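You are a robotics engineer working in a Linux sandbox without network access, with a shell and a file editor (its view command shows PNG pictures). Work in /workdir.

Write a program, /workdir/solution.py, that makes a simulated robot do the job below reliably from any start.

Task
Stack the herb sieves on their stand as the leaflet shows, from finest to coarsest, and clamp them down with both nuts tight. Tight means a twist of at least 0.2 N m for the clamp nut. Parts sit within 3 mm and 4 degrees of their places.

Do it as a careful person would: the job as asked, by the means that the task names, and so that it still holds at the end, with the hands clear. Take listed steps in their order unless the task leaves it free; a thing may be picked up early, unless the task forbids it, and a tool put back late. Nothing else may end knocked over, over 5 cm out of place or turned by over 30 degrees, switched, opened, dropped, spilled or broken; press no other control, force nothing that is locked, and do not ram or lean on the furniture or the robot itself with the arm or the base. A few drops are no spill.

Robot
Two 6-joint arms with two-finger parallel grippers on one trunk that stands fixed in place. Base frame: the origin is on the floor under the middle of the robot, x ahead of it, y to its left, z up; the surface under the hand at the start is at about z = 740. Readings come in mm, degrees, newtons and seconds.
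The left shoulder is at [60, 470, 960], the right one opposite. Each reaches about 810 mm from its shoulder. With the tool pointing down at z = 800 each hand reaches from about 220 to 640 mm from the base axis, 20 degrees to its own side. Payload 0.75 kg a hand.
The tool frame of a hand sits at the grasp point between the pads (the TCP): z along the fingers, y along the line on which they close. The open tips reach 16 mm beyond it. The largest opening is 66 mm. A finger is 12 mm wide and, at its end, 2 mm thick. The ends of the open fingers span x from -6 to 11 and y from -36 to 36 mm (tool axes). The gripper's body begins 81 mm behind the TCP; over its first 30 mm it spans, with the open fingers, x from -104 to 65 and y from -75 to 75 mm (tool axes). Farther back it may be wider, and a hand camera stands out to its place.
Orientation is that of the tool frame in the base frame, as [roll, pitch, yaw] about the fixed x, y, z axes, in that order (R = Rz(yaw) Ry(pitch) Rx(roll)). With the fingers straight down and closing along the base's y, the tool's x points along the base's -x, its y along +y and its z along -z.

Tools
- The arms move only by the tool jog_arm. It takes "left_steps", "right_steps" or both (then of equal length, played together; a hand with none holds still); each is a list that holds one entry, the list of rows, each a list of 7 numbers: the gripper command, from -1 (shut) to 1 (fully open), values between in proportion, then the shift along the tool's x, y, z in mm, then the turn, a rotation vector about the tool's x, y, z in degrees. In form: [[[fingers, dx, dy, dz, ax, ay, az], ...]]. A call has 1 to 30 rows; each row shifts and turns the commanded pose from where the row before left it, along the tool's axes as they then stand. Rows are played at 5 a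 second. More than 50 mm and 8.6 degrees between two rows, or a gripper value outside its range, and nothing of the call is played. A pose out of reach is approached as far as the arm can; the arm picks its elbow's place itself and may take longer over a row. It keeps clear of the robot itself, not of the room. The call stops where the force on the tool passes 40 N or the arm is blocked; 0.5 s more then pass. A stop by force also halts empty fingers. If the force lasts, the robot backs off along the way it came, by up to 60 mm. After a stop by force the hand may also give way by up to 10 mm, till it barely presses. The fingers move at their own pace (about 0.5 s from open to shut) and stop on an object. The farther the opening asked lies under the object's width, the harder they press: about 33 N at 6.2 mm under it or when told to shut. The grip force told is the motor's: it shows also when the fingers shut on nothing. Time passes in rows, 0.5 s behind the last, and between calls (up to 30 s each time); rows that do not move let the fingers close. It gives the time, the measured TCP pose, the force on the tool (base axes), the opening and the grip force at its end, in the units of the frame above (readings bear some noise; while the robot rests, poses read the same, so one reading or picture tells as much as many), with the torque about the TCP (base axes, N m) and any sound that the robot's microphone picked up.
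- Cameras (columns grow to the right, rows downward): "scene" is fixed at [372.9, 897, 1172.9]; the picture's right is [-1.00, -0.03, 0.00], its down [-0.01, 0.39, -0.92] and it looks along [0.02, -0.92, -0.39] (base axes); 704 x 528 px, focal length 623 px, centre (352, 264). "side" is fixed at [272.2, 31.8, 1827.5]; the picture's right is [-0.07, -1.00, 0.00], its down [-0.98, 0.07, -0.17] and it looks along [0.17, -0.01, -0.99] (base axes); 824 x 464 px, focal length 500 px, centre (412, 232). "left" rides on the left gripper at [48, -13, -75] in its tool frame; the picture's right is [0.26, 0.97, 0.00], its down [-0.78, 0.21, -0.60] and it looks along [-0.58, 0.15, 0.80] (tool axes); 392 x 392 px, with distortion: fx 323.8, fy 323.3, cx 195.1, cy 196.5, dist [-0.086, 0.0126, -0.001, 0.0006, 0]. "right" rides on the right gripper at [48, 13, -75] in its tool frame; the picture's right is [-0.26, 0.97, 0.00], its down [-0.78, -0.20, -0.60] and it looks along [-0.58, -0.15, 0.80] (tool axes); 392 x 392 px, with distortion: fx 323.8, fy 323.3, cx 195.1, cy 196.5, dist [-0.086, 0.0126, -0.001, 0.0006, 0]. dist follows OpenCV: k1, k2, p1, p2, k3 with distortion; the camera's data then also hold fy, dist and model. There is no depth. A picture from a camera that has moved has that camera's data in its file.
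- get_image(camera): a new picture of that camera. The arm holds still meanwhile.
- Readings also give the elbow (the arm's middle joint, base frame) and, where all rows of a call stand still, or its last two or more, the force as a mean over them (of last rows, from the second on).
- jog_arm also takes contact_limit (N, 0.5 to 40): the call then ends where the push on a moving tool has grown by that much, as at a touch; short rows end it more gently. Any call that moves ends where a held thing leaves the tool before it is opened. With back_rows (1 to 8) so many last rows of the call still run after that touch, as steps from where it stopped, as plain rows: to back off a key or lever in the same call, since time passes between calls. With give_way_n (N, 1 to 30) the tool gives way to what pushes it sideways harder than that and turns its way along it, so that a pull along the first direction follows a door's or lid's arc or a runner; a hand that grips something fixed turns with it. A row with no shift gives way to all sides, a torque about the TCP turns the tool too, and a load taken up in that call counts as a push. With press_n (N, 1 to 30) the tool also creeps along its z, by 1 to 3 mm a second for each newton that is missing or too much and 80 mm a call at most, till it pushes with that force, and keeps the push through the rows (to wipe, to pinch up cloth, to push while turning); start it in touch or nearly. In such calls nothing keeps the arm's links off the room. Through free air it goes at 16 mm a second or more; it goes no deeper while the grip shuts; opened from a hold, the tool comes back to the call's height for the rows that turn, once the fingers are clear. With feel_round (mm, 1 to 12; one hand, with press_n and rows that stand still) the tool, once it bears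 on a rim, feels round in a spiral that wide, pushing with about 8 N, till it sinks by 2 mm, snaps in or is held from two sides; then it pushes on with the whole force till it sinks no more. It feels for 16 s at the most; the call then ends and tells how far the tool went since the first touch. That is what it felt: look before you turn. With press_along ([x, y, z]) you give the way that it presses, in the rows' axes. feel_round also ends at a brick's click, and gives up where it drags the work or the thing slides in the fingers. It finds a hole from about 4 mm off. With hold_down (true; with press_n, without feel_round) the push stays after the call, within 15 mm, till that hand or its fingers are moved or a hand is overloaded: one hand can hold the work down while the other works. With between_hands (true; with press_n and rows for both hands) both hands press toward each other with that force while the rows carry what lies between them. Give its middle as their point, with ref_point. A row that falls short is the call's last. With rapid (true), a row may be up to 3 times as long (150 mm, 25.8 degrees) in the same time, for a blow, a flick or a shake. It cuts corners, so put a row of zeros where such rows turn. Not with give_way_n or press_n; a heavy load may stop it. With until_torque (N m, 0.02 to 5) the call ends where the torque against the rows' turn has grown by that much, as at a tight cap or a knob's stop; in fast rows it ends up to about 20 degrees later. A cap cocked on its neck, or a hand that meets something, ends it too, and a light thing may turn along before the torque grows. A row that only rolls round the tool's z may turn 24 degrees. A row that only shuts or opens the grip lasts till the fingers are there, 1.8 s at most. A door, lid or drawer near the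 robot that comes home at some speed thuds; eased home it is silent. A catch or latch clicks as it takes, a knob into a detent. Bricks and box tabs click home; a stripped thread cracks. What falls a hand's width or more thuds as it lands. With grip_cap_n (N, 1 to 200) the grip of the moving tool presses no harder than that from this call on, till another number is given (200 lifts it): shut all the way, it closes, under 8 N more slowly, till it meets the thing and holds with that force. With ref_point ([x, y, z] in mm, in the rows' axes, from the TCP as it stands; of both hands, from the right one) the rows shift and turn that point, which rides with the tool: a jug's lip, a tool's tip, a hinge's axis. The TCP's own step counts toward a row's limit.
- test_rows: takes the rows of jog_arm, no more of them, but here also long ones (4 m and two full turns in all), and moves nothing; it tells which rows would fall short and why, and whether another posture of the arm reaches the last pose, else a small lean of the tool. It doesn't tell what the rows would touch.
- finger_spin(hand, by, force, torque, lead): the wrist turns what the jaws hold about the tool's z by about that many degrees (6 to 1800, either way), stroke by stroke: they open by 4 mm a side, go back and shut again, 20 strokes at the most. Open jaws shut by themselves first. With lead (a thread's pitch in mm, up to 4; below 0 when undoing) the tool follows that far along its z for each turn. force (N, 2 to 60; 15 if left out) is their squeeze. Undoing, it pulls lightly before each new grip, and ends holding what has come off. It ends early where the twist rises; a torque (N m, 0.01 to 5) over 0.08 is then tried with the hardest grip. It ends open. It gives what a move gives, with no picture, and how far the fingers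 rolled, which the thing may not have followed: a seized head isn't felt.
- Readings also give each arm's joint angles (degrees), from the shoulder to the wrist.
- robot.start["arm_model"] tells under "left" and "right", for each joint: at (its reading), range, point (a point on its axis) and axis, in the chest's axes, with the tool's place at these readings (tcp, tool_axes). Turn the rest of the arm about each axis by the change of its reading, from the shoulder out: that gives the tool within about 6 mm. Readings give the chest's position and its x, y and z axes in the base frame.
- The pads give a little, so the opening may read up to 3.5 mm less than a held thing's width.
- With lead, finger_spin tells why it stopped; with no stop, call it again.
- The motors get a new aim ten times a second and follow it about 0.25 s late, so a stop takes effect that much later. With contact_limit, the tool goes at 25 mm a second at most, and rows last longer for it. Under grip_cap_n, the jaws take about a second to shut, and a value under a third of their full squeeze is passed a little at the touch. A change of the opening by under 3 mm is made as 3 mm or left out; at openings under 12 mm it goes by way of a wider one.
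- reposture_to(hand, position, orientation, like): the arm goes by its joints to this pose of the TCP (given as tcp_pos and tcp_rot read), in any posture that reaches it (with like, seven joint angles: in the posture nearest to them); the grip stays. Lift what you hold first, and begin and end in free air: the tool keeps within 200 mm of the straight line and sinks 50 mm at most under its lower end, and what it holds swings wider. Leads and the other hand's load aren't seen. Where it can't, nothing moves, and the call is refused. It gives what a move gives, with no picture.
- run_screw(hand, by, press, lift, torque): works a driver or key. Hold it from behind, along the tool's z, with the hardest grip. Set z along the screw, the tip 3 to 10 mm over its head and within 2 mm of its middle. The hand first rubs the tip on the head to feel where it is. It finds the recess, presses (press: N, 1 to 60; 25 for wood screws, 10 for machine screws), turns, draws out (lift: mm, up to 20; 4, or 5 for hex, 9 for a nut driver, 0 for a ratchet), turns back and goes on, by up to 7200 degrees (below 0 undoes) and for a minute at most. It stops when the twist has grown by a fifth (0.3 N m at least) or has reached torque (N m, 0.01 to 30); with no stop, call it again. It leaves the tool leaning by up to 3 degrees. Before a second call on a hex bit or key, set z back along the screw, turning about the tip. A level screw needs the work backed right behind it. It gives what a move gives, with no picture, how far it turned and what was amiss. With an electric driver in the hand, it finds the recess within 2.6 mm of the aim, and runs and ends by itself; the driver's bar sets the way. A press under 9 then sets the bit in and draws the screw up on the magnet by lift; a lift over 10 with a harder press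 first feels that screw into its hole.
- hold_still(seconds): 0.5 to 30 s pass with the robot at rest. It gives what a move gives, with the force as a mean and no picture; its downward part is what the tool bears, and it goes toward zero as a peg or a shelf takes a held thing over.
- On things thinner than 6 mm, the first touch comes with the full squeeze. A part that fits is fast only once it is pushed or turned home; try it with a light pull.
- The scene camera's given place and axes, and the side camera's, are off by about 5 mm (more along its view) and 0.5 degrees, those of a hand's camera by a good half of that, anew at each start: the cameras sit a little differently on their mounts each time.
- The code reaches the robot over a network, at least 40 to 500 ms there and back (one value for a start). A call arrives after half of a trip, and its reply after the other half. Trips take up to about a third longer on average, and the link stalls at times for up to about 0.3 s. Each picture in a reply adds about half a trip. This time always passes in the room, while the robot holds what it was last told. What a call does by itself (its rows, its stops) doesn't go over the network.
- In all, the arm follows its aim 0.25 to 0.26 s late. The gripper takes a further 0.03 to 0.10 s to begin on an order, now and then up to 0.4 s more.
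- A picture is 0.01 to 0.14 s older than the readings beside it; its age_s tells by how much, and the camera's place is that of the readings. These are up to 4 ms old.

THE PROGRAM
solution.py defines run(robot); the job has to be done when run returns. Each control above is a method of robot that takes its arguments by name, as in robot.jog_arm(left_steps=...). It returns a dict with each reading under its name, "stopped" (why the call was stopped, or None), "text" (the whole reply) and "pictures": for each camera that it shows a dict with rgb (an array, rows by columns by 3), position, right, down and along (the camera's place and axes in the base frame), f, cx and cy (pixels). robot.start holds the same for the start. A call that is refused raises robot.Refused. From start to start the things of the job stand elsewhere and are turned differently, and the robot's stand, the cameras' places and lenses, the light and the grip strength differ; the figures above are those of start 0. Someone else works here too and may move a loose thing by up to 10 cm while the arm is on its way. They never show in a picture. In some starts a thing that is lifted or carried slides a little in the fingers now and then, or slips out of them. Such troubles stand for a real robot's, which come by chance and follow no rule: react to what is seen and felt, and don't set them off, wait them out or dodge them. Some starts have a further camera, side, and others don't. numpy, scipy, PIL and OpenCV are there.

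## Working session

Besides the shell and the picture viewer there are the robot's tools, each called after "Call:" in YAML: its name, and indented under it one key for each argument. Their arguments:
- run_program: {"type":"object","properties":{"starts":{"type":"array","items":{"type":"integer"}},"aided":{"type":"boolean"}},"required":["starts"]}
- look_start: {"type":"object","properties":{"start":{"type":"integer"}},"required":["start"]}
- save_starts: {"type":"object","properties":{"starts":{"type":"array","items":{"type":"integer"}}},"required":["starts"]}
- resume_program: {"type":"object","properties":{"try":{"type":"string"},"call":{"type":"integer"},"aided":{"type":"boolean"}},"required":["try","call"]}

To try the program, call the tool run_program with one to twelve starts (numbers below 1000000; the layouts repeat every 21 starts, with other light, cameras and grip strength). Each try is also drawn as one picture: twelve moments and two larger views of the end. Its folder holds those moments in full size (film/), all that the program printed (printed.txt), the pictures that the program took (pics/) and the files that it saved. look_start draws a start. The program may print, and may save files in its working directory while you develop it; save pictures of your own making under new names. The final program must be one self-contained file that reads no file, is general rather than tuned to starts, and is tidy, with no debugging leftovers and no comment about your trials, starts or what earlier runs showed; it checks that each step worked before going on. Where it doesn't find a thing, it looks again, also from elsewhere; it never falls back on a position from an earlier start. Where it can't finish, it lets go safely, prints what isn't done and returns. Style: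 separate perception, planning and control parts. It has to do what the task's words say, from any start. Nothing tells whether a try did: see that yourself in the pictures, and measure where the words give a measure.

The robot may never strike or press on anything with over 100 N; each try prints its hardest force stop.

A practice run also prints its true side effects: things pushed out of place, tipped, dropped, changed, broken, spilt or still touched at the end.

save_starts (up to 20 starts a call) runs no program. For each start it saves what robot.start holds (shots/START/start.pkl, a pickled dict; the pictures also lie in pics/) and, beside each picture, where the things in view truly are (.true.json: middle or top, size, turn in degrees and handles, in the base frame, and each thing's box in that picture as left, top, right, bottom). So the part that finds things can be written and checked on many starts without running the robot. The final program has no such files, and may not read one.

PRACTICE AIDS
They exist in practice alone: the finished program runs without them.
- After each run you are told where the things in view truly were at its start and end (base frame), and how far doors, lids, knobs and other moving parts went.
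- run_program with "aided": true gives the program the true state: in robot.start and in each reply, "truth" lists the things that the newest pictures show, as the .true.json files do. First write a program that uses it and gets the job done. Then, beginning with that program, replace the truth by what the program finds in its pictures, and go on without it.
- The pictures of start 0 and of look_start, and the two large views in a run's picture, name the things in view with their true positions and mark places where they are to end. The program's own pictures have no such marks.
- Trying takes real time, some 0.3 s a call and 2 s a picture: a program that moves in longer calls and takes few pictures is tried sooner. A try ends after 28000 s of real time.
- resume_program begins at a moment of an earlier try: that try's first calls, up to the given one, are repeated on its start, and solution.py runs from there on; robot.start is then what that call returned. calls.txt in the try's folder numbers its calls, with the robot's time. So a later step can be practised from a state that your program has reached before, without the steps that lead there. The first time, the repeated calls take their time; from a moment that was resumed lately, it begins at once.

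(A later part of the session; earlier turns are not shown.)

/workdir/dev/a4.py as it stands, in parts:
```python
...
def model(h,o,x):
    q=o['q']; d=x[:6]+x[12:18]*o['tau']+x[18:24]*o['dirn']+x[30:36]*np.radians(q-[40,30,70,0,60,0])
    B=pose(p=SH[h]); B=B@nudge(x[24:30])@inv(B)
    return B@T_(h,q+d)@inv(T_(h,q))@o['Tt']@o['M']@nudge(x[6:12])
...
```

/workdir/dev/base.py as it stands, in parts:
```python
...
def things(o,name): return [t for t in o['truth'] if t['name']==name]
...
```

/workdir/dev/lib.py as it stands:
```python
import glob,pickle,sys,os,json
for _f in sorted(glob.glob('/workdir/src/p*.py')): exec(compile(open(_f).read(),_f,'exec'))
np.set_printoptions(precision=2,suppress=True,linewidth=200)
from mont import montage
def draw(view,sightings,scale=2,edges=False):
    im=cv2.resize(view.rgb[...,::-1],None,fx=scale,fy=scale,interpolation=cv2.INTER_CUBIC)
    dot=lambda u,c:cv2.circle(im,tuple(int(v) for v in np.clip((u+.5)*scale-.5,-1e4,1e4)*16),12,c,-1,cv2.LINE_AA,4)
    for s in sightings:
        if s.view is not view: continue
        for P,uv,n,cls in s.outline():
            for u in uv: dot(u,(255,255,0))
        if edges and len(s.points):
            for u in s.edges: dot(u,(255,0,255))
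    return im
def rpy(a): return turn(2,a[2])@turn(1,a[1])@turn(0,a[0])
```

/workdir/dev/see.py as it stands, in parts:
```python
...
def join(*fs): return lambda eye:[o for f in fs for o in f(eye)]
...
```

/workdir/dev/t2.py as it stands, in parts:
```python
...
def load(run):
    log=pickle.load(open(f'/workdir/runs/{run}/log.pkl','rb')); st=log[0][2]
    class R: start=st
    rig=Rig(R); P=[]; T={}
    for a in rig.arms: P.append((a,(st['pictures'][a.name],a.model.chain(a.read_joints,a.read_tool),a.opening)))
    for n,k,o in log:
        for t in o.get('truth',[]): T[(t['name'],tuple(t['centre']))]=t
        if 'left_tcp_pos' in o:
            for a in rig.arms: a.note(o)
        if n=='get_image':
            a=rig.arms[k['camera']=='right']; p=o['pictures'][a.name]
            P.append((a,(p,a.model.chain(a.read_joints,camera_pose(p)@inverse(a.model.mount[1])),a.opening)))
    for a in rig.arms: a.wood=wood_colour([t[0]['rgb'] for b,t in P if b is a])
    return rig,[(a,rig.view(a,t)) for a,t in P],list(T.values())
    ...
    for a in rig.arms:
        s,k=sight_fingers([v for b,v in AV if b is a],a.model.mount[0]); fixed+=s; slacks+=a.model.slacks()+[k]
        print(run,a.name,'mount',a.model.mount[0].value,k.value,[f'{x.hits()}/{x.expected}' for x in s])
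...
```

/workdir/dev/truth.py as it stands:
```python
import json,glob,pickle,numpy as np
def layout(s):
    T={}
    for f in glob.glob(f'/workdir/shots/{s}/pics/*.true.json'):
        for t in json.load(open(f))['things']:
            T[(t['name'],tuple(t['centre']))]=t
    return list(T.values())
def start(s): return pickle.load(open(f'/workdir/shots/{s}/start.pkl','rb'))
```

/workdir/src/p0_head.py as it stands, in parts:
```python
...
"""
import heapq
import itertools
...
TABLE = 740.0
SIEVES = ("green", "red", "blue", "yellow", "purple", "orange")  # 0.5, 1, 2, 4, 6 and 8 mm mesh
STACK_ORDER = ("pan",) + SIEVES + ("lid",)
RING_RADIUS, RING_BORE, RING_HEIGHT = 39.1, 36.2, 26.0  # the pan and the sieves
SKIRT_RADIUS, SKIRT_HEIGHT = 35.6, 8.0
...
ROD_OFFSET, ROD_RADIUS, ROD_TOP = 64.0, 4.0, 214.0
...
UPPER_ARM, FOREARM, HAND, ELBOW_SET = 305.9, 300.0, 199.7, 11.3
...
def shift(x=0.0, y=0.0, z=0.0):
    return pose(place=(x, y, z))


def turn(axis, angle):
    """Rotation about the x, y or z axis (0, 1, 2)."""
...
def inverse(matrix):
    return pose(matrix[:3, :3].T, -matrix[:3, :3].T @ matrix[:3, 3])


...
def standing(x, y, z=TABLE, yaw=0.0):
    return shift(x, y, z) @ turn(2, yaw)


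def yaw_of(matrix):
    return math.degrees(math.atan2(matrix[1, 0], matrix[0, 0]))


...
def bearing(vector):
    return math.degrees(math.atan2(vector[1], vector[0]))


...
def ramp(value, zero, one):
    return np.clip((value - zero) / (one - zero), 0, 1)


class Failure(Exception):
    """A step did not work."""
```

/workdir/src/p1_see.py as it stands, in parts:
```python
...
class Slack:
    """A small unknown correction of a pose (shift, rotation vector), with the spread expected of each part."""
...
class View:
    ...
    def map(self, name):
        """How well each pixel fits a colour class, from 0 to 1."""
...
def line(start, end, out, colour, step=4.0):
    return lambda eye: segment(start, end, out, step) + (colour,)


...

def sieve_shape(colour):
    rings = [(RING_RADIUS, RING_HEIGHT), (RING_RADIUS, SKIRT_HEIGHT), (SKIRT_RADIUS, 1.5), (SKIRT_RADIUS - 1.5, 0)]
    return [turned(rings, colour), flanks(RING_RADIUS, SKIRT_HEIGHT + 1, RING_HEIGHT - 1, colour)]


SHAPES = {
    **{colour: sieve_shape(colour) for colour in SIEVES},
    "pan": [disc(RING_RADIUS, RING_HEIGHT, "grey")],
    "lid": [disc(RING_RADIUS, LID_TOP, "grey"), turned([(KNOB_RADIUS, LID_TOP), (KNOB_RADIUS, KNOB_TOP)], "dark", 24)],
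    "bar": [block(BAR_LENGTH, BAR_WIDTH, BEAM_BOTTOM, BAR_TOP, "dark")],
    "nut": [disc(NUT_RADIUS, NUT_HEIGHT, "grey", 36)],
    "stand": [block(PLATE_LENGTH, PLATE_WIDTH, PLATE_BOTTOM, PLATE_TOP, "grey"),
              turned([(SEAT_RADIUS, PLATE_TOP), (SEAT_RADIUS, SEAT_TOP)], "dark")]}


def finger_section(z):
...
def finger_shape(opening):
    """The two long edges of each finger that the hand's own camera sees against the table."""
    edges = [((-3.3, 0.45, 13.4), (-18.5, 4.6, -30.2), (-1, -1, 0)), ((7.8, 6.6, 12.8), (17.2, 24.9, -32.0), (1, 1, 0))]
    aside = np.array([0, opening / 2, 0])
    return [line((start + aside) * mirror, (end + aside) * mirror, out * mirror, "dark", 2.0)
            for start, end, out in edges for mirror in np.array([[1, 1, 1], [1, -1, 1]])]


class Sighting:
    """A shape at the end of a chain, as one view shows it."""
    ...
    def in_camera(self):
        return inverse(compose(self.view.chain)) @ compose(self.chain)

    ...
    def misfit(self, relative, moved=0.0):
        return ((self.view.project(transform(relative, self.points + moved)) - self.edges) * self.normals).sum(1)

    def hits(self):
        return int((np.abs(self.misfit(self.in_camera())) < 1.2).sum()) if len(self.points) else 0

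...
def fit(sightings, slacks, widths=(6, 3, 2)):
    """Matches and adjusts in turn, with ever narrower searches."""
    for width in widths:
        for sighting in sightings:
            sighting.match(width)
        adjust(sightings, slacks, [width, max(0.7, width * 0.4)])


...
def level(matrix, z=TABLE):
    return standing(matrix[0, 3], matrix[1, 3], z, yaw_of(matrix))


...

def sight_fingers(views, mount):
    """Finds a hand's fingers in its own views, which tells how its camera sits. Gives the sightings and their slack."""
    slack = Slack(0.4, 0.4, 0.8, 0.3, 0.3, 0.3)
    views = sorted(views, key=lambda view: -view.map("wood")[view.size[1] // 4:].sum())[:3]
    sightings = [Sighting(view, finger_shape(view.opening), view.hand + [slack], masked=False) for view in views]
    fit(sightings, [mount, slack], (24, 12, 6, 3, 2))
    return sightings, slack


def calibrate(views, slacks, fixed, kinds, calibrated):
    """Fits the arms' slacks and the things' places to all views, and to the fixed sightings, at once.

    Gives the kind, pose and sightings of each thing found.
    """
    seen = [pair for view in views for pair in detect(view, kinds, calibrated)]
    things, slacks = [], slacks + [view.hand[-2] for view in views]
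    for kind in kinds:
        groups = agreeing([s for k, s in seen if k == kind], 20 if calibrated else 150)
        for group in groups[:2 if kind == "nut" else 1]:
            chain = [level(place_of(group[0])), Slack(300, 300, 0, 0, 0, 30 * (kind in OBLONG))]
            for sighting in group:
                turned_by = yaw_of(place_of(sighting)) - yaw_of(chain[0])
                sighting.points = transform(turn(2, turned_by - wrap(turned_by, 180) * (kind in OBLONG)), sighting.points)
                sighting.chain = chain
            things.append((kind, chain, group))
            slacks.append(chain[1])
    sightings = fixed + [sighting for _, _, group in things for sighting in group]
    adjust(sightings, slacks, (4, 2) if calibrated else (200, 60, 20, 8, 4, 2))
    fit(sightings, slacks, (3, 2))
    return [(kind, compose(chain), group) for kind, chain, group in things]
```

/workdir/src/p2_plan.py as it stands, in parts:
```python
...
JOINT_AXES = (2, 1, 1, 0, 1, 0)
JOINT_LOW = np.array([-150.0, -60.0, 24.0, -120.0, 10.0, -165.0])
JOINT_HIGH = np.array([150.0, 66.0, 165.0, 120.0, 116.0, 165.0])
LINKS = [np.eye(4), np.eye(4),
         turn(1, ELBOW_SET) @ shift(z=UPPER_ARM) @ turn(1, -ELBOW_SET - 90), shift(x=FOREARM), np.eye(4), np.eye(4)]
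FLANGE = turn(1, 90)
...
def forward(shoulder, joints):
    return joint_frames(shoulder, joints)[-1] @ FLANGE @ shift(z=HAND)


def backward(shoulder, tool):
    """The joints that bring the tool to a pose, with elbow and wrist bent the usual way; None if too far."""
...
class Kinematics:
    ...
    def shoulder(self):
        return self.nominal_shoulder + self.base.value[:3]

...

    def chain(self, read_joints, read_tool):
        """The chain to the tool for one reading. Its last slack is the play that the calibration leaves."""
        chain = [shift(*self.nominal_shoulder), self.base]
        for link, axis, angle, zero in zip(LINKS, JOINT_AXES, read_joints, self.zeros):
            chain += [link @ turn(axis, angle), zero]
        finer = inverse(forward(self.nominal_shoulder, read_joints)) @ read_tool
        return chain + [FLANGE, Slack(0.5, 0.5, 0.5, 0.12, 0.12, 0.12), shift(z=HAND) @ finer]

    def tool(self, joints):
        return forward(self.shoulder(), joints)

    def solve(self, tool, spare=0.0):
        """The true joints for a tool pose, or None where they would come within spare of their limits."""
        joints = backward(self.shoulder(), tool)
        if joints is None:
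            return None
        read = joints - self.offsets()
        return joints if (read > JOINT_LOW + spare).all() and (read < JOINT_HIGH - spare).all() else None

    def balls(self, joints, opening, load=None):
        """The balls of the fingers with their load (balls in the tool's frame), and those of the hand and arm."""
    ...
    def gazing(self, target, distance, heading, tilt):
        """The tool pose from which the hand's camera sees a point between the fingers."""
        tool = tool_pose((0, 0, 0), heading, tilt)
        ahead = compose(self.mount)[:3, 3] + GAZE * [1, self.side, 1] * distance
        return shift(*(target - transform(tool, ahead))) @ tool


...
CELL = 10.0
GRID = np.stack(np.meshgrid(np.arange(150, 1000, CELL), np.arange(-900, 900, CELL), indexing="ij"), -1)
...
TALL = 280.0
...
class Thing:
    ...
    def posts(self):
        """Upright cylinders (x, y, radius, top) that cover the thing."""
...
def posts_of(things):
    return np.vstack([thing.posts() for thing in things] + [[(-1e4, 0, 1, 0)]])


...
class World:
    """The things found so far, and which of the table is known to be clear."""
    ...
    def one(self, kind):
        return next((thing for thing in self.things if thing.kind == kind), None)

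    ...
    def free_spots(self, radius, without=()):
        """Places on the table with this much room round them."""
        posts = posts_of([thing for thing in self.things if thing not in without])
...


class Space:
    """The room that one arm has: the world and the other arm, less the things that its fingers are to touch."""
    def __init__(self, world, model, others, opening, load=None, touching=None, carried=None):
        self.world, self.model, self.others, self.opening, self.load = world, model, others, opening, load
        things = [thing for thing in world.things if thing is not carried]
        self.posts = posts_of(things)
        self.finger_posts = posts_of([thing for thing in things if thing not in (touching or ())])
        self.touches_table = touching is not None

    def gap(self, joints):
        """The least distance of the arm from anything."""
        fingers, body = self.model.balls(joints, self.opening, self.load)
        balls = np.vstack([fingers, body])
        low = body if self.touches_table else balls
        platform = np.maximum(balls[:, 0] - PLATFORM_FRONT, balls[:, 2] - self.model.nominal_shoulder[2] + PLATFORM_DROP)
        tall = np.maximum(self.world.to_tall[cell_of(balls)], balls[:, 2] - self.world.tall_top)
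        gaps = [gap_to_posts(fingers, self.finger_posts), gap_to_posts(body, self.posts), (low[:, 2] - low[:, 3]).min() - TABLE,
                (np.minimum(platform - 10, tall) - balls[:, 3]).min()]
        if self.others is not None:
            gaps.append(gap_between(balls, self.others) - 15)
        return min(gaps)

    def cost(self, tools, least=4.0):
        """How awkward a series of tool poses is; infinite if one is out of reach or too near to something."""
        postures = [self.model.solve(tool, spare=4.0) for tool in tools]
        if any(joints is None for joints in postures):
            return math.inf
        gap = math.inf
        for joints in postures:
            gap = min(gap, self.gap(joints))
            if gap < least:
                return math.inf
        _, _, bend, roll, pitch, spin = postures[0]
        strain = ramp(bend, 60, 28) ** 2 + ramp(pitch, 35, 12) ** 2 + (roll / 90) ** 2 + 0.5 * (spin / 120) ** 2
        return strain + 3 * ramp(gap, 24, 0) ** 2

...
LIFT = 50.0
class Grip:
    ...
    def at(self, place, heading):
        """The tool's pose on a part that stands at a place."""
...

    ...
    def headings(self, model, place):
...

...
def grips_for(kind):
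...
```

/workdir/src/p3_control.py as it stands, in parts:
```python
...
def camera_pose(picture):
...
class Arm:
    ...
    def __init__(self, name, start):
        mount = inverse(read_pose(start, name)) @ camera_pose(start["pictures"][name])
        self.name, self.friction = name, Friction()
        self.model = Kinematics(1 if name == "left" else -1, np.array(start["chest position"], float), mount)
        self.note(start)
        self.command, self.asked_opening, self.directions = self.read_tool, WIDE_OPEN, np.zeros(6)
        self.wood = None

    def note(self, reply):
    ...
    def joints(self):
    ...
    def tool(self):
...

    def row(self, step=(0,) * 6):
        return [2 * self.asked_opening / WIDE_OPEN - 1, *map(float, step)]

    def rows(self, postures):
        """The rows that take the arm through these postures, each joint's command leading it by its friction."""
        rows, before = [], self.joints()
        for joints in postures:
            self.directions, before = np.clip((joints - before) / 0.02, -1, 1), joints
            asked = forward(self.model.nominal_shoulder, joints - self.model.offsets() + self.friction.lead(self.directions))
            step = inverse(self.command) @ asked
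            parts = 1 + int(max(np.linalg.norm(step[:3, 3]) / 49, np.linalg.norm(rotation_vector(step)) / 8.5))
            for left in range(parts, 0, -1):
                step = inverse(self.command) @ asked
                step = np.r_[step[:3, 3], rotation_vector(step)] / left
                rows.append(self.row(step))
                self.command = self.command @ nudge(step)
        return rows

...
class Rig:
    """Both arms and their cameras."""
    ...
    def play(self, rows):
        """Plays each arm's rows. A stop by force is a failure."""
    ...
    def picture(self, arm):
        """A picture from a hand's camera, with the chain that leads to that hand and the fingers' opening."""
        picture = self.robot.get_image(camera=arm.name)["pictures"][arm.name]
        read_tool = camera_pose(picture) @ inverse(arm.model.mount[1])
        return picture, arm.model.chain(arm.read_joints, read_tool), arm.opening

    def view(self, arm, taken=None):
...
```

View /workdir/v/a.png

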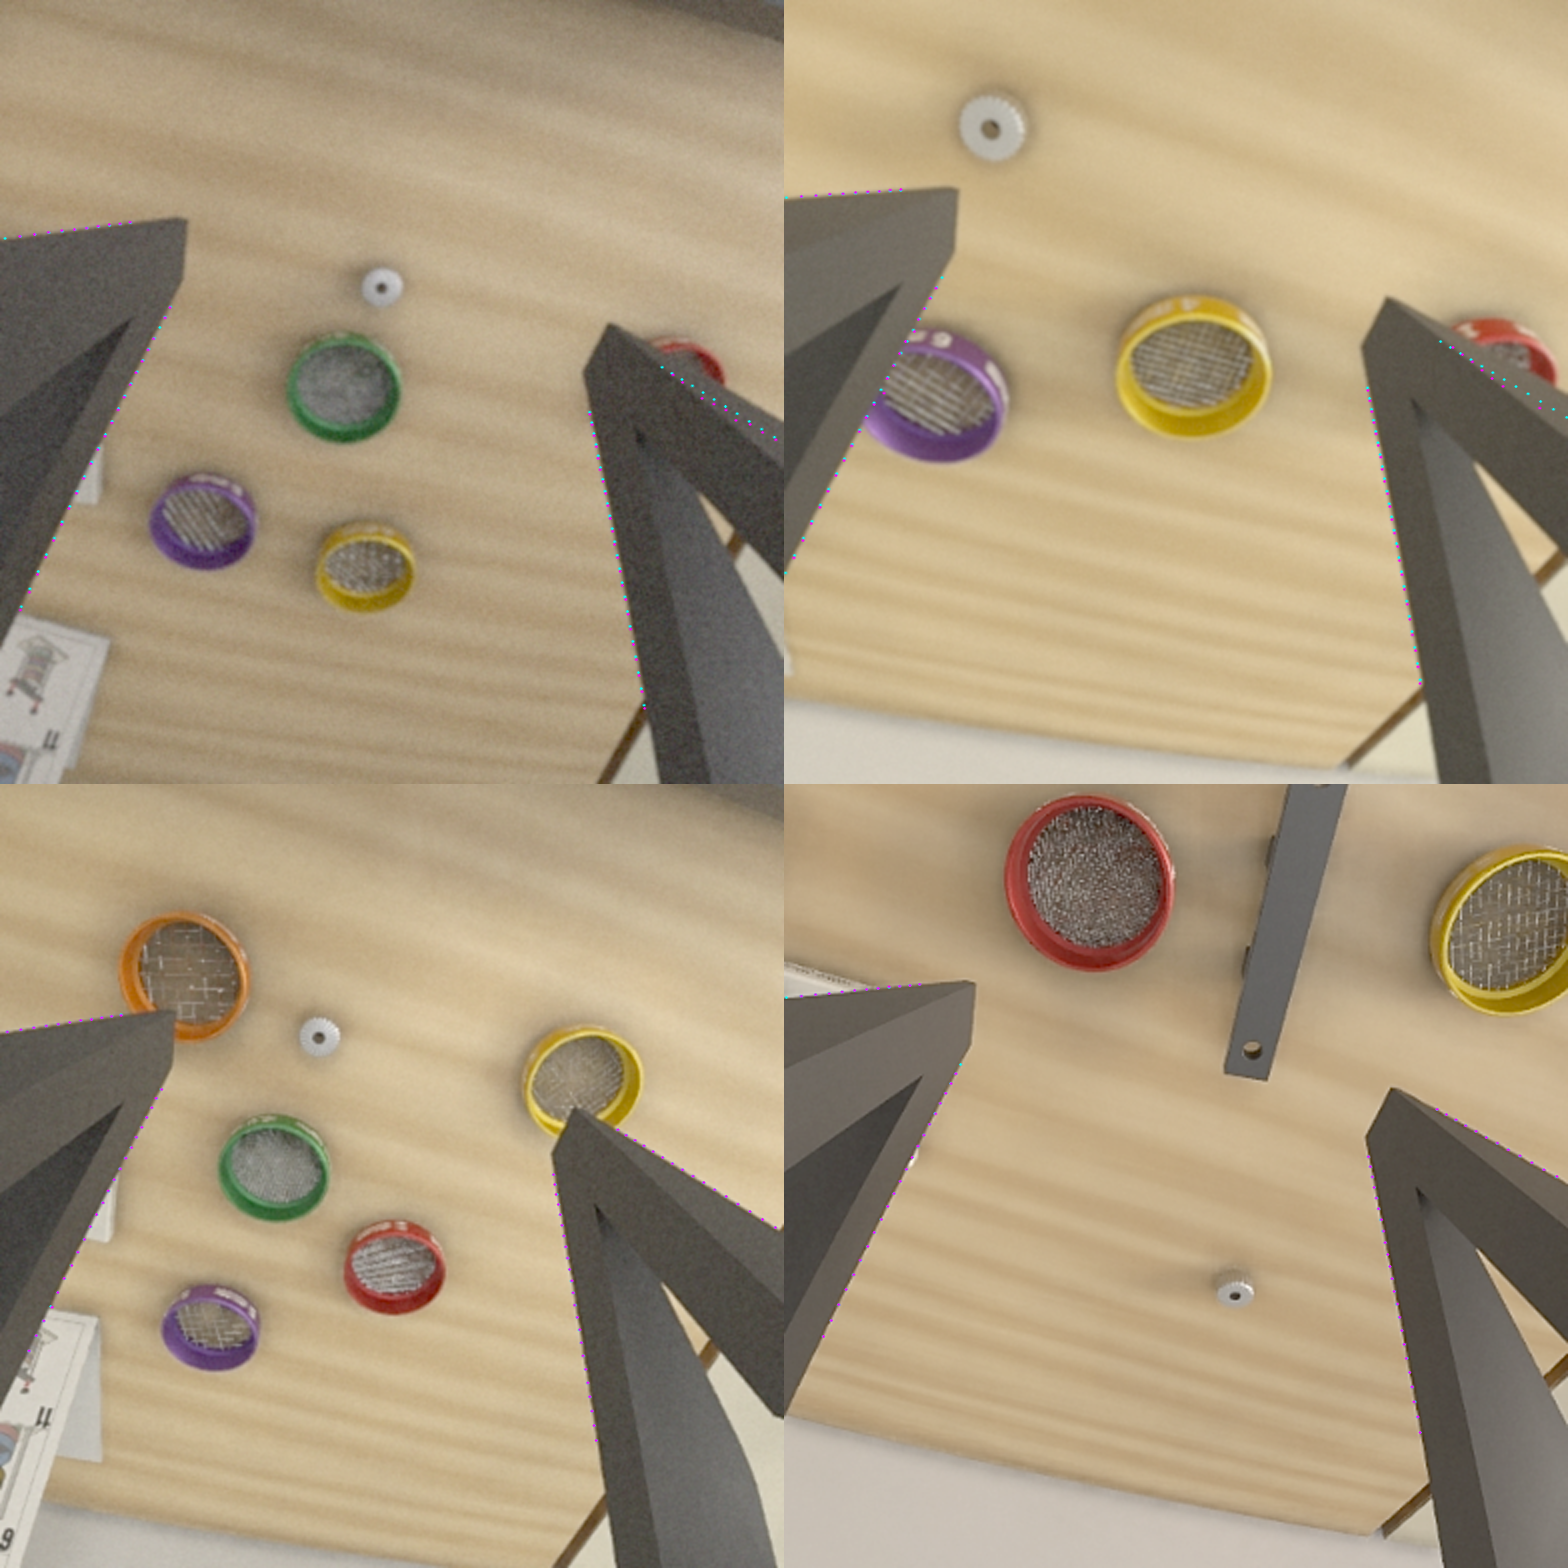

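```bash
cd /workdir; python3 - <<'EOF'
s=open('src/p1_see.py').read()
old=s[s.index('def sight_fingers('):s.index('def calibrate(')]
new='''def sight_fingers(views):
    """Finds a hand's fingers against the wood in its own views. That tells how its camera sits."""
    views = sorted(views, key=lambda view: -view.map("wood")[view.size[1] // 4:].sum())[:5]
    steady = copy.copy(views[0])
    steady.linear = np.median([view.linear for view in views], axis=0)
    steady.maps = {"finger": 1 - np.max([view.map("wood") * ramp(view.light, -0.7, -0.4) for view in views], axis=0)}
    slack = Slack(0.4, 0.4, 0.8, 0.3, 0.3, 0.3)
    sighting = Sighting(steady, finger_shape(steady.opening), steady.hand + [slack], masked=False)
    fit([sighting], [steady.chain[-2], slack], (28, 20, 12, 6, 3, 2))
    return sighting

'''
s=s.replace(old,new+'\n').replace('out * mirror, "dark", 2.0)','out * mirror, "finger", 2.0)')
open('src/p1_see.py','w').write(s)
s=open('src/p0_head.py').read().replace('import heapq','import copy\nimport heapq'); open('src/p0_head.py','w').write(s)
s=open('dev/t2.py').read()
s=s.replace("s,k=sight_fingers([v for b,v in AV if b is a],a.model.mount[0]); fixed+=s;","s=[sight_fingers([v for b,v in AV if b is a])]; k=s[0].chain[-1]; fixed+=s;")
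open('dev/t2.py','w').write(s)
EOF
cd dev; cat > t3.py <<'EOF'
from t2 import *
for run in sys.argv[1:]:
    rig,AV,T=load(run)
    for a in rig.arms:
        x=sight_fingers([v for b,v in AV if b is a]); print(run,a.name,a.model.mount[0].value,x.hits(),x.expected,round(x.misfit(x.in_camera()).std(),2))
EOF
python3 t3.py 012_start{1,3,5,7,8,12} 007_start{2,4,9,11}
```

```text
012_start1 left [ 1.02 -1.18 -0.11  0.16  0.01  0.08] 70 70 0.14
012_start1 right [-1.15  0.17  0.13  0.06 -0.01 -0.01] 69 69 0.15
012_start3 left [ 1.06 -0.93  1.45  0.08  0.05  0.09] 69 69 0.16
012_start3 right [ 2.06 -0.04 -2.53 -0.1  -0.03 -0.17] 71 71 0.16
012_start5 left [-2.58  1.41 -0.34  0.08 -0.16  0.08] 67 68 0.25
012_start5 right [-0.01  1.38  2.02 -0.04 -0.07 -0.14] 68 68 0.16
012_start7 left [ 5.58  2.06 -2.92  0.05  0.02  0.12] 73 73 0.13
012_start7 right [-0.44 -0.7   0.9  -0.01 -0.12  0.08] 68 68 0.16
012_start8 left [ 3.79  2.24 -3.87 -0.13 -0.04  0.18] 73 73 0.15
012_start8 right [ 1.73 -1.56 -0.11 -0.05 -0.06 -0.  ] 70 70 0.13
012_start12 left [-0.7  -0.05 -0.98  0.04 -0.12  0.08] 69 69 0.14
012_start12 right [-0.91 -1.52 -2.3  -0.1  -0.08  0.05] 68 70 0.23
007_start2 left [-0.8  -2.99 -1.04  0.12 -0.2   0.08] 70 70 0.16
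007_start2 right [ 0.08  0.29  0.07 -0.13 -0.04 -0.07] 69 69 0.17
007_start4 left [-0.17  1.04  0.21 -0.11  0.08  0.03] 69 69 0.16
007_start4 right [-2.27 -2.93  3.7  -0.04 -0.19  0.04] 63 63 0.13
007_start9 left [ 4.58 -3.48 -2.02  0.14 -0.03  0.22] 72 72 0.15
007_start9 right [-5.01  1.19  3.57 -0.07 -0.2  -0.04] 65 65 0.13
007_start11 left [2.16 0.6  1.97 0.09 0.1  0.02] 67 68 0.19
007_start11 right [ 1.01 -0.3   0.38 -0.07 -0.09 -0.34] 58 68 0.46
```

```bash
cd /workdir; python3 - <<'EOF'
s=open('src/p2_plan.py').read()
old=s[s.index('    def chain(self, read_joints'):s.index('    def tool(self, joints)')]
new='''    def chain(self, read_joints, read_tool, play):
        """The chain to the tool for one reading. Play is the slack that the calibration leaves in that posture."""
        chain = [shift(*self.nominal_shoulder), self.base]
        for link, axis, angle, zero in zip(LINKS, JOINT_AXES, read_joints, self.zeros):
            chain += [link @ turn(axis, angle), zero]
        finer = inverse(forward(self.nominal_shoulder, read_joints)) @ read_tool
        return chain + [FLANGE, play, shift(z=HAND) @ finer]

'''
s=s.replace(old,new)
s+='''
class Move:
    """A plan to take a part from where it stands to a place: the arm, its grip and the tool's pose at both ends."""

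    def __init__(self, cost, arm, grip, pick, drop, way):
        self.cost, self.arm, self.grip, self.pick, self.drop, self.way = cost, arm, grip, pick, drop, way

    def waypoints(self):
        return [shift(*step) @ self.drop for step in self.way]


UPWARD = [(0, 0, 22), (0, 0, LIFT)]


def plan_move(world, arms, thing, place, way, onto=()):
    """The easiest way to take a thing to a place with one grip, or None. It comes in along the way, backwards."""
    moves = []
    for arm, grip in itertools.product(arms, grips_for(thing.kind)):
        cost, pick = grip.best(Space(world, arm.model, None, grip.opening, touching=[thing]), thing.place, UPWARD)
        if cost < math.inf:
            space = Space(world, arm.model, None, grip.opening, grip.load(), touching=onto, carried=thing)
            more, drop = grip.best(space, place, way)
            moves.append(Move(cost + more + (grip.tilt / 60) ** 2, arm, grip, pick, drop, way))
    best = min(moves, key=lambda move: move.cost, default=None)
    return best if best and best.cost < math.inf else None


def plan_relay(world, arms, thing, place, way, onto):
    """A move to a free spot on the table from which the thing can be taken on to its place."""
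    here, middle = thing.place, np.array([400.0, place[1, 3] / 2])
    spots = world.free_spots(np.hypot(*(thing.posts()[:, :2] - here[:2, 3]).T).max() + thing.posts()[0, 2] + 16, [thing])
    tried = []
    for spot in spots[np.argsort(np.linalg.norm(spots - middle, axis=1))]:
        if len(tried) < 14 and all(math.dist(spot, other) > 45 for other in tried):
            tried.append(spot)
            thing.place = between = standing(*spot, yaw=yaw_of(place))
            onward = plan_move(world, arms, thing, place, way, onto)
            thing.place = here
            move = onward and plan_move(world, arms, thing, between, UPWARD)
            if move:
                return move
    raise Failure(f"no hand can bring the {thing.kind} to its place")


def plan_gaze(space, target, distance, tilts, swings=range(-60, 61, 15)):
    """The easiest tool pose from which the hand's camera sees a point, or None. Swings are off the arm's own line."""
    ahead = bearing(target - space.model.shoulder())
    tools = [space.model.gazing(target, distance, ahead + swing * space.model.side, tilt) for swing in swings for tilt in tilts]
    costs = [space.cost([tool], least=20.0) for tool in tools]
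    return tools[int(np.argmin(costs))] if min(costs) < math.inf else None

'''
open('src/p2_plan.py','w').write(s)

s=open('src/p3_control.py').read()
s=s.replace('''        self.wood = None
''','''        self.wood, self.play = None, None
''')
s=s.replace('''    def row(self, step=(0,) * 6):''','''    def chain(self, read_tool):
        """The chain to the tool. Pictures taken while the arm stays put share one play."""
        self.play = self.play or Slack(0.5, 0.5, 0.5, 0.12, 0.12, 0.12)
        return self.model.chain(self.read_joints, read_tool, self.play)

    def row(self, step=(0,) * 6):''')
s=s.replace("rows, before = [], self.joints()","rows, before, self.play = [], self.joints(), None")
s=s.replace('''        read_tool = camera_pose(picture) @ inverse(arm.model.mount[1])
        return picture, arm.model.chain(arm.read_joints, read_tool), arm.opening''','''        return picture, arm.chain(camera_pose(picture) @ inverse(arm.model.mount[1])), arm.opening''')
open('src/p3_control.py','w').write(s)

s=open('src/p1_see.py').read()
s=s.replace('''def sieve_shape(colour):
    rings = [(RING_RADIUS, RING_HEIGHT), (RING_RADIUS, SKIRT_HEIGHT), (SKIRT_RADIUS, 1.5), (SKIRT_RADIUS - 1.5, 0)]
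''','''def sieve_shape(colour, nested=False):
    rings = [(RING_RADIUS, RING_HEIGHT), (RING_RADIUS, SKIRT_HEIGHT)]
    rings += [] if nested else [(SKIRT_RADIUS, 1.5), (SKIRT_RADIUS - 1.5, 0)]
''')
s=s.replace('''SEAT_TOP)], "dark")]}
''','''SEAT_TOP)], "dark")]}
STACKED = {**SHAPES, **{colour: sieve_shape(colour, nested=True) for colour in SIEVES}}
''')
open('src/p1_see.py','w').write(s)
s=open('dev/t2.py').read()
s=s.replace("a.model.chain(a.read_joints,a.read_tool)","a.chain(a.read_tool)").replace("P.append((a,(p,a.model.chain(a.read_joints,camera_pose(p)@inverse(a.model.mount[1])),a.opening)))","a.play=None; P.append((a,(p,a.chain(camera_pose(p)@inverse(a.model.mount[1])),a.opening)))")
open('dev/t2.py','w').write(s)
EOF
cat > dev/t4.py <<'EOF'
"""Planner check on true layouts."""
from lib import *
import truth,time
NAME={'pan':'catch pan','lid':'sieve lid','bar':'clamp bar','nut':'clamp nut','stand':'sieve stand',**{c:c+' sieve' for c in SIEVES}}
def true_world(n):
    w=World()
    for t in truth.layout(n):
        for k,v in NAME.items():
            if v==t['name']: w.things.append(Thing(k,standing(*t['centre'][:2],yaw=t['yaw'])))
    sx,sy=w.one('stand').place[:2,3]
    tall=(GRID[...,0]>sx+180)&(abs(GRID[...,1]-sy+150)<200)|(GRID[...,0]>990)
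    for x,y,r,_ in posts_of(w.things): tall&=np.hypot(GRID[...,0]-x,GRID[...,1]-y)>r+15
    w.to_edge=ndimage.distance_transform_edt(~(tall|(GRID[...,0]<205)|(abs(GRID[...,1]-sy)>480)))*CELL
    w.to_tall=(ndimage.distance_transform_edt(~tall)-ndimage.distance_transform_edt(tall))*CELL; w.tall_top=TABLE+TALL
    class R: start=truth.start(n)
    return w,Rig(R)
if __name__=='__main__':
  for n in map(int,sys.argv[1:]):
    w,rig=true_world(n); st=w.one('stand'); out=[]; t=time.time()
    for i,k in enumerate(STACK_ORDER):
        th=w.one(k); place=st.place@shift(z=18.2+18*i); onto=[x for x in w.things if x.fitted]
        way=[(0,0,22),(-55,0,25),(-110,0,30)]
        m=plan_move(w,rig.arms,th,place,way,onto)
        if not m:
            try: r=plan_relay(w,rig.arms,th,place,way,onto); th.place=level(r.drop@inverse(r.grip.tool)); out.append(f'relay{th.place[:2,3].round()}'); m=plan_move(w,rig.arms,th,place,way,onto)
            except Failure: pass
        out.append(f'{k[:3]}:{m.arm.name[0]}{m.grip.tilt}/{m.cost:.1f}' if m else k+':NONE'); th.place=place; th.fitted=True
    print(n,st.place[:2,3],' '.join(out),round(time.time()-t))
EOF
cd dev; python3 t4.py 0 1 2
```

```text
0 [570. -20.] pan:NONE gre:l46/3.0 red:l46/2.8 blu:r35/1.9 yel:l46/2.5 pur:l46/2.4 ora:r35/1.9 lid:r46/2.2 16
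1 [570. -20.] pan:NONE gre:r41/2.6 red:r41/2.0 blu:r35/1.6 yellow:NONE pur:l46/2.4 ora:r35/2.3 lid:r46/2.0 25
2 [520.  80.] pan:NONE gre:l0/1.4 red:l0/0.6 blu:r46/3.9 yel:l10/0.4 pur:l28/1.0 ora:l10/0.3 lid:r51/3.3 10
```

```bash
cd /workdir; python3 - <<'EOF'
s=open('src/p2_plan.py').read()
s=s.replace('''        self.finger_posts = posts_of([thing for thing in things if thing not in (touching or ())])
''','''        rods = self.posts[self.posts[:, 2] == ROD_RADIUS]
        self.finger_posts = np.vstack([posts_of([thing for thing in things if thing not in (touching or ())]), rods])
''')
s=s.replace('''    def gap(self, joints):
        """The least distance of the arm from anything."""
        fingers, body = self.model.balls(joints, self.opening, self.load)''','''    def gap(self, joints, loaded=True):
        """The least distance of the arm from anything."""
        fingers, body = self.model.balls(joints, self.opening, self.load if loaded else None)''')
s=s.replace('''        """How awkward a series of tool poses is; infinite if one is out of reach or too near to something."""''','''        """How awkward a series of tool poses is; infinite if one is out of reach or too near to something.

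        At the first pose the load is where it belongs, and may touch.
        """''')
s=s.replace("gap = min(gap, self.gap(joints))","gap = min(gap, self.gap(joints, loaded=joints is not postures[0]))")
open('src/p2_plan.py','w').write(s)
s=open('dev/t4.py').read().replace("onto=[x for x in w.things if x.fitted]","onto=[x for x in w.things if x.fitted or x is st]"); open('dev/t4.py','w').write(s)
EOF
cd dev; cat > /tmp/d.py <<'EOF'
import sys; sys.path.insert(0,'/workdir/dev')
from t4 import *
w,rig=true_world(1); th=w.one('yellow'); a=rig.arms[0]
for g in grips_for('yellow')[8:]:
    sp=Space(w,a.model,None,g.opening,touching=[th]); o=[]
    for h in g.headings(a.model,th.place)[4:-4]:
        t=g.at(th.place,h); q=a.model.solve(t,4); q0=backward(a.model.shoulder(),t)
        o.append('far' if q0 is None else ('lim'+str(q0.round())[5:20] if q is None else f'{sp.gap(q):.0f}'))
    print(g.tilt,g.side,o)
EOF
python3 /tmp/d.py
```

```text
35 1 ['lim  72.  29. -29.', 'lim  69.  36. -26.', 'lim  68.  39. -21.', 'lim  68.  39. -14.', 'lim  68.  37.  -5.', 'lim  71.  33.   3.', 'lim  76.  23.  10.', 'far', 'far', 'far', 'far']
35 -1 ['far', 'far', 'far', 'far', 'lim  76.  23. -10.', 'lim  71.  33.  -3.', 'lim  68.  37.   5.', 'lim  68.  39.  14.', 'lim  68.  39.  21.', 'lim  69.  36.  26.', 'lim  72.  29.  29.']
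41 1 ['lim  69.  40. -39.', 'lim  66.  45. -37.', 'lim  64.  48. -31.', 'lim  64.  49. -22.', 'lim  64.  48.  -9.', 'lim  66.  45.   5.', 'lim  69.  40.  16.', 'lim  74.  30.  23.', 'far', 'far', 'far']
41 -1 ['far', 'far', 'far', 'lim  74.  30. -23.', 'lim  69.  40. -16.', 'lim  66.  45.  -5.', 'lim  64.  48.   9.', 'lim  64.  49.  22.', 'lim  64.  48.  31.', 'lim  66.  45.  37.', 'lim  69.  40.  39.']
46 1 ['lim  67.  45. -49.', 'lim  65.  50. -48.', 'lim  63.  54. -44.', 'lim  63.  55. -34.', 'lim  63.  54. -15.', 'lim  64.  52.   9.', 'lim  66.  47.  25.', 'lim  70.  39.  33.', 'lim  78.  24.  35.', 'far', 'far']
46 -1 ['far', 'far', 'lim  78.  24. -35.', 'lim  70.  39. -33.', 'lim  66.  47. -25.', 'lim  64.  52.  -9.', 'lim  63.  54.  15.', 'lim  63.  55.  34.', 'lim  63.  54.  44.', 'lim  65.  50.  48.', 'lim  67.  45.  49.']
51 1 ['lim  67.  48. -59.', 'lim  64.  54. -61.', 'lim  63.  57. -61.', 'lim  62.  59. -54.', 'lim  62.  58. -30.', 'lim  63.  56.  17.', 'lim  66.  52.  41.', 'lim  69.  44.  47.', 'lim  75.  33.  46.', 'far', 'far']
51 -1 ['far', 'far', 'lim  75.  33. -46.', 'lim  69.  44. -47.', 'lim  66.  52. -41.', 'lim  63.  56. -17.', 'lim  62.  58.  30.', 'lim  62.  59.  54.', 'lim  63.  57.  61.', 'lim  64.  54.  61.', 'lim  67.  48.  59.']
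56 1 ['lim  68.  50. -69.', 'lim  65.  56. -74.', 'lim  63.  60. -80.', 'lim  63.  61. -84.', 'lim  63.  61. -84.', 'lim  64.  59.  63.', 'lim  66.  55.  68.', 'lim  69.  48.  64.', 'lim  74.  37.  59.', 'far', 'far']
56 -1 ['far', 'far', 'lim  74.  37. -59.', 'lim  69.  48. -64.', 'lim  66.  55. -68.', 'lim  64.  59. -63.', 'lim  63.  61.  84.', 'lim  63.  61.  84.', 'lim  63.  60.  80.', 'lim  65.  56.  74.', 'lim  68.  50.  69.']
```

```bash
cd /workdir/dev; python3 -c "
import truth
for n in (0,5):
  m=truth.start(n)['arm_model']['left']; print([j['range'] for j in m['joints']] if 'joints' in m else m)
"; cd ..; sed -i 's/JOINT_HIGH = np.array(\[150.0, 66.0, 165.0, 120.0, 116.0, 165.0\])/JOINT_HIGH = np.array([150.0, 69.0, 165.0, 120.0, 116.0, 165.0])/; s/self.model.solve(tool, spare=4.0)/self.model.solve(tool, spare=2.5)/' src/p2_plan.py; cd dev; (python3 t4.py 0 1 2 3 4 5 6 7 8 9 10 > /tmp/o1 &); python3 t4.py 11 12 13 14 15 16 17 18 19 20; sleep 20; cat /tmp/o1
```

```text
{'at': [51.7, 15.15, 0.0, 77.74, 0.02, 88.06, 51.48], 'range': [[-175.0, 175.0], [-104.0, 70.0], [0.0, 0.0], [2.0, 178.0], [-175.0, 175.0], [-105.0, 126.0], [-175.0, 175.0]], 'point': [[60.0, 470.0, -48.0], [60.0, 470.0, 0.0], [60.0, 470.0, 0.0], [144.2, 363.4, 274.0], [268.0, 206.6, 263.9], [329.9, 128.2, 258.9], [328.8, 129.6, 154.2]], 'axis': [[0.0, 0.0, -1.0], [0.7848, 0.6198, 0.0], [0.0, 0.0, 0.0], [0.7848, 0.6198, 0.0], [-0.619, 0.7838, 0.0504], [0.7848, 0.6198, -0.0004], [0.0105, -0.0127, 0.9999]], 'slides': [False, False, False, False, False, False, False], 'tcp': [327.9, 130.8, 59.2], 'tool_axes': [[-0.9999, 0.003, 0.0098], [0.0031, 0.9999, 0.0127], [-0.0097, 0.0127, -0.9999]]}
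{'at': [54.76, 29.63, 0.0, 66.32, 0.11, 85.12, 54.43], 'range': [[-175.0, 175.0], [-104.0, 70.0], [0.0, 0.0], [2.0, 178.0], [-175.0, 175.0], [-105.0, 126.0], [-175.0, 175.0]], 'point': [[60.0, 470.0, -48.0], [60.0, 470.0, 0.0], [60.0, 470.0, 0.0], [175.4, 306.6, 231.3], [290.2, 144.1, 210.6], [347.6, 62.8, 200.2], [346.3, 64.3, 95.5]], 'axis': [[0.0, 0.0, -1.0], [0.8168, 0.5769, 0.0], [0.0, 0.0, 0.0], [0.8168, 0.5769, 0.0], [-0.5738, 0.8124, 0.1037], [0.8167, 0.5771, -0.0019], [0.0124, -0.0142, 0.9998]], 'slides': [False, False, False, False, False, False, False], 'tcp': [345.2, 65.7, 0.5], 'tool_axes': [[-0.9999, 0.0048, 0.0117], [0.0049, 0.9999, 0.0142], [-0.0116, 0.0142, -0.9998]]}
11 [520.  30.] relay[400. -70.] pan:r46/2.4 gre:l10/2.3 red:l41/2.3 blu:r41/1.8 yel:l35/1.1 pur:l28/1.3 ora:l20/1.6 lid:r46/2.2 9
12 [520. 130.] relay[430. -10.] pan:l0/0.6 gre:l0/1.0 red:l0/0.4 blu:l20/1.5 yel:l0/0.2 pur:l35/1.2 ora:l10/0.1 relay[400.  70.] lid:l10/0.1 12
13 [520.  30.] pan:r41/3.0 gre:l46/3.1 red:l41/2.5 blu:r41/1.9 yel:l10/1.3 pur:l35/1.2 ora:l28/1.0 lid:r46/2.4 6
14 [570. -20.] pan:r41/2.7 gre:r41/2.2 red:l46/2.4 blu:r35/1.8 yel:l46/2.5 pur:l46/2.1 ora:r35/2.0 lid:r46/2.0 6
15 [520.  80.] relay[400. 110.] pan:l0/0.6 gre:l46/2.3 red:l0/0.9 relay[400. 110.] blu:l0/0.7 yel:l0/0.4 pur:r51/2.7 ora:l10/0.2 lid:r51/3.3 11
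16 [520.  30.] relay[400.  10.] pan:r46/2.3 gre:r46/2.1 red:l10/2.2 blu:r41/2.0 yel:l28/1.0 pur:l41/1.9 ora:l41/1.5 lid:r46/2.3 5
17 [520.  30.] pan:r41/2.7 gre:l10/2.5 red:l10/2.2 blu:r41/1.7 yel:l28/1.2 pur:l35/1.2 ora:l28/1.2 lid:l41/1.3 6
18 [620.  30.] relay[470.  20.] pan:l41/3.6 gre:l46/2.0 red:l41/2.2 relay[470.  20.] blu:l41/2.9 yel:l46/2.3 pur:l46/1.9 ora:l41/2.1 lid:r56/4.7 11
19 [520.  30.] pan:r46/2.4 gre:l10/2.5 red:l41/2.9 blu:r41/2.0 yel:l28/1.3 pur:l28/1.0 ora:l28/1.1 lid:r46/2.7 6
20 [570.  30.] pan:l41/2.0 gre:l41/2.8 red:l41/2.4 blu:r41/3.4 yel:l35/1.7 pur:l35/1.7 ora:r46/2.7 lid:r51/2.7 5
0 [570. -20.] pan:r41/2.6 gre:l41/2.5 red:l46/2.8 blu:r35/1.9 yel:l46/2.5 pur:l46/2.4 ora:r35/1.9 lid:r46/2.2 5
1 [570. -20.] pan:r41/2.7 gre:r41/2.2 red:r41/1.8 blu:r35/1.6 yel:l46/2.2 pur:l46/2.4 ora:r35/2.3 lid:r46/2.0 5
2 [520.  80.] pan:l41/2.6 gre:l0/0.6 red:l0/0.6 blu:r51/3.0 yel:l10/0.4 pur:l28/1.0 ora:l10/0.3 lid:r51/3.3 7
3 [520.  30.] pan:r46/2.6 gre:l10/2.3 red:l41/2.4 blu:r41/2.2 yel:l28/1.2 pur:l28/1.3 ora:r41/1.8 lid:r46/2.3 6
4 [570.  30.] pan:r46/3.3 gre:l41/2.7 red:l41/2.2 blu:r46/2.5 yel:l35/1.9 pur:l35/1.5 ora:r51/2.9 lid:r51/2.7 5
5 [ 520. -170.] pan:r0/0.6 gre:r0/0.6 relay[400. -90.] red:r0/0.6 blu:r0/0.6 yel:r51/3.3 pur:r28/0.8 ora:r0/0.1 lid:r10/0.1 10
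6 [ 520. -170.] pan:r41/4.7 gre:r0/1.2 red:r41/2.0 blu:r0/0.5 relay[440. -40.] yel:r0/0.4 pur:r0/0.1 ora:r0/0.1 lid:r0/0.2 7
7 [520.  30.] pan:r46/2.4 gre:l10/2.3 red:l41/2.1 blu:r41/2.0 yel:l10/1.6 pur:l28/1.0 ora:l28/1.2 lid:r46/2.3 6
8 [520. -70.] pan:r0/1.2 gre:l46/2.2 red:l46/3.2 blu:r28/1.6 yel:l46/3.0 pur:l46/2.5 ora:r10/0.3 lid:r20/0.8 3
9 [520.  30.] pan:r46/2.5 gre:r46/2.1 red:l10/2.2 blu:r41/2.0 yel:l28/1.0 purple:NONE ora:r41/1.8 lid:r46/2.1 24
10 [570. -70.] pan:r41/3.3 gre:r41/2.8 relay[400. -40.] red:r41/1.9 blu:r28/1.6 yel:l56/4.5 pur:l56/4.4 ora:r28/1.3 lid:r35/1.3 9
```

```bash
cd /workdir/dev; cat > /tmp/d.py <<'EOF'
import sys; sys.path.insert(0,'/workdir/dev')
from t4 import *
w,rig=true_world(9); th=w.one('purple'); a=rig.arms[0]
print([(t.kind,t.place[:2,3].tolist()) for t in w.things])
w.things=[t for t in w.things if t.kind not in STACK_ORDER[:5]]
for g in grips_for('yellow')[6:]:
    sp=Space(w,a.model,None,g.opening,touching=[th]); o=[]
    for h in g.headings(a.model,th.place)[4:-4]:
        t=g.at(th.place,h); q=a.model.solve(t,2.5); q0=backward(a.model.shoulder(),t)
        o.append('far' if q0 is None else ('lim'+str(q0.round().astype(int)[1:5]) if q is None else f'{sp.gap(q):.0f}'))
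    print(g.tilt,g.side,o)
EOF
python3 /tmp/d.py; python3 - <<'EOF'
import sys; sys.path.insert(0,'/workdir/dev')
import truth
for n in (9,0,5,18): print([ (t['name'],t['centre'],t['size'],t['yaw']) for t in truth.layout(n) if t['name'] in('leaflet','sieve stand')])
EOF
```

```text
[('pan', [497.0, -246.0]), ('green', [324.0, 129.0]), ('red', [510.0, 229.0]), ('blue', [561.0, -364.0]), ('yellow', [683.0, 259.0]), ('purple', [693.0, 114.0]), ('orange', [567.0, -129.0]), ('lid', [609.0, -239.0]), ('bar', [368.0, -126.0]), ('nut', [418.0, 265.0]), ('nut', [332.0, -66.0]), ('stand', [520.0, 30.0])]
28 1 ['far', 'far', 'far', 'far', 'far', 'far', 'far', 'far', 'far', 'far', 'far']
28 -1 ['far', 'far', 'far', 'far', 'far', 'far', 'far', 'far', 'far', 'far', 'far']
35 1 ['far', 'far', 'far', 'far', 'far', 'far', 'far', 'far', 'far', 'far', 'far']
35 -1 ['far', 'far', 'far', 'far', 'far', 'far', 'far', 'far', 'far', 'far', 'far']
41 1 ['far', 'lim[ 73  30 -32  46]', 'lim[ 71  35 -27  39]', 'lim[ 70  36 -18  35]', 'lim[71 35 -7 34]', 'lim[73 30  4 36]', 'far', 'far', 'far', 'far', 'far']
41 -1 ['far', 'far', 'far', 'far', 'far', 'lim[73 30 -4 36]', 'lim[71 35  7 34]', 'lim[70 36 18 35]', 'lim[71 35 27 39]', 'lim[73 30 32 46]', 'far']
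46 1 ['lim[ 75  29 -43  49]', 'lim[ 71  38 -42  39]', 'lim[ 68  43 -37  32]', 'lim[ 68  44 -28  26]', 'lim[ 68  43 -12  23]', 'lim[70 40  6 25]', 'lim[73 33 19 30]', 'far', 'far', 'far', 'far']
46 -1 ['far', 'far', 'far', 'far', 'lim[ 73  33 -19  30]', 'lim[70 40 -6 25]', 'lim[68 43 12 23]', 'lim[68 44 28 26]', 'lim[68 43 37 32]', 'lim[71 38 42 39]', 'lim[75 29 43 49]']
51 1 ['lim[ 73  35 -53  45]', 'lim[ 70  43 -54  35]', 'lim[ 67  47 -51  27]', 'lim[ 67  49 -42  19]', 'lim[ 67  49 -20  15]', 'lim[68 46 11 15]', 'lim[71 40 30 22]', 'lim[76 29 36 32]', 'far', 'far', 'far']
51 -1 ['far', 'far', 'far', 'lim[ 76  29 -36  32]', 'lim[ 71  40 -30  22]', 'lim[ 68  46 -11  15]', 'lim[67 49 20 15]', 'lim[67 49 42 19]', 'lim[67 47 51 27]', 'lim[70 43 54 35]', 'lim[73 35 53 45]']
56 1 ['lim[ 73  38 -63  43]', 'lim[ 70  46 -66  33]', 'lim[ 68  50 -69  24]', 'lim[ 67  52 -66  15]', 'lim[ 67  52 -45   8]', 'lim[68 49 25  7]', 'lim[71 44 49 15]', 'lim[75 35 51 26]', 'far', 'far', 'far']
56 -1 ['far', 'far', 'far', 'lim[ 75  35 -51  26]', 'lim[ 71  44 -49  15]', 'lim[ 68  49 -25   7]', 'lim[67 52 45  8]', 'lim[67 52 66 15]', 'lim[68 50 69 24]', 'lim[70 46 66 33]', 'lim[73 38 63 43]']
[('sieve stand', [520.0, 30.0, 847.0], [164.0, 110.0, 214.0], -90.0)]
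[('sieve stand', [570.0, -20.0, 847.0], [164.0, 110.0, 214.0], -90.0)]
[('sieve stand', [520.0, -170.0, 847.0], [164.0, 110.0, 214.0], -90.0)]
[('sieve stand', [620.0, 30.0, 847.0], [164.0, 110.0, 214.0], -90.0)]
```

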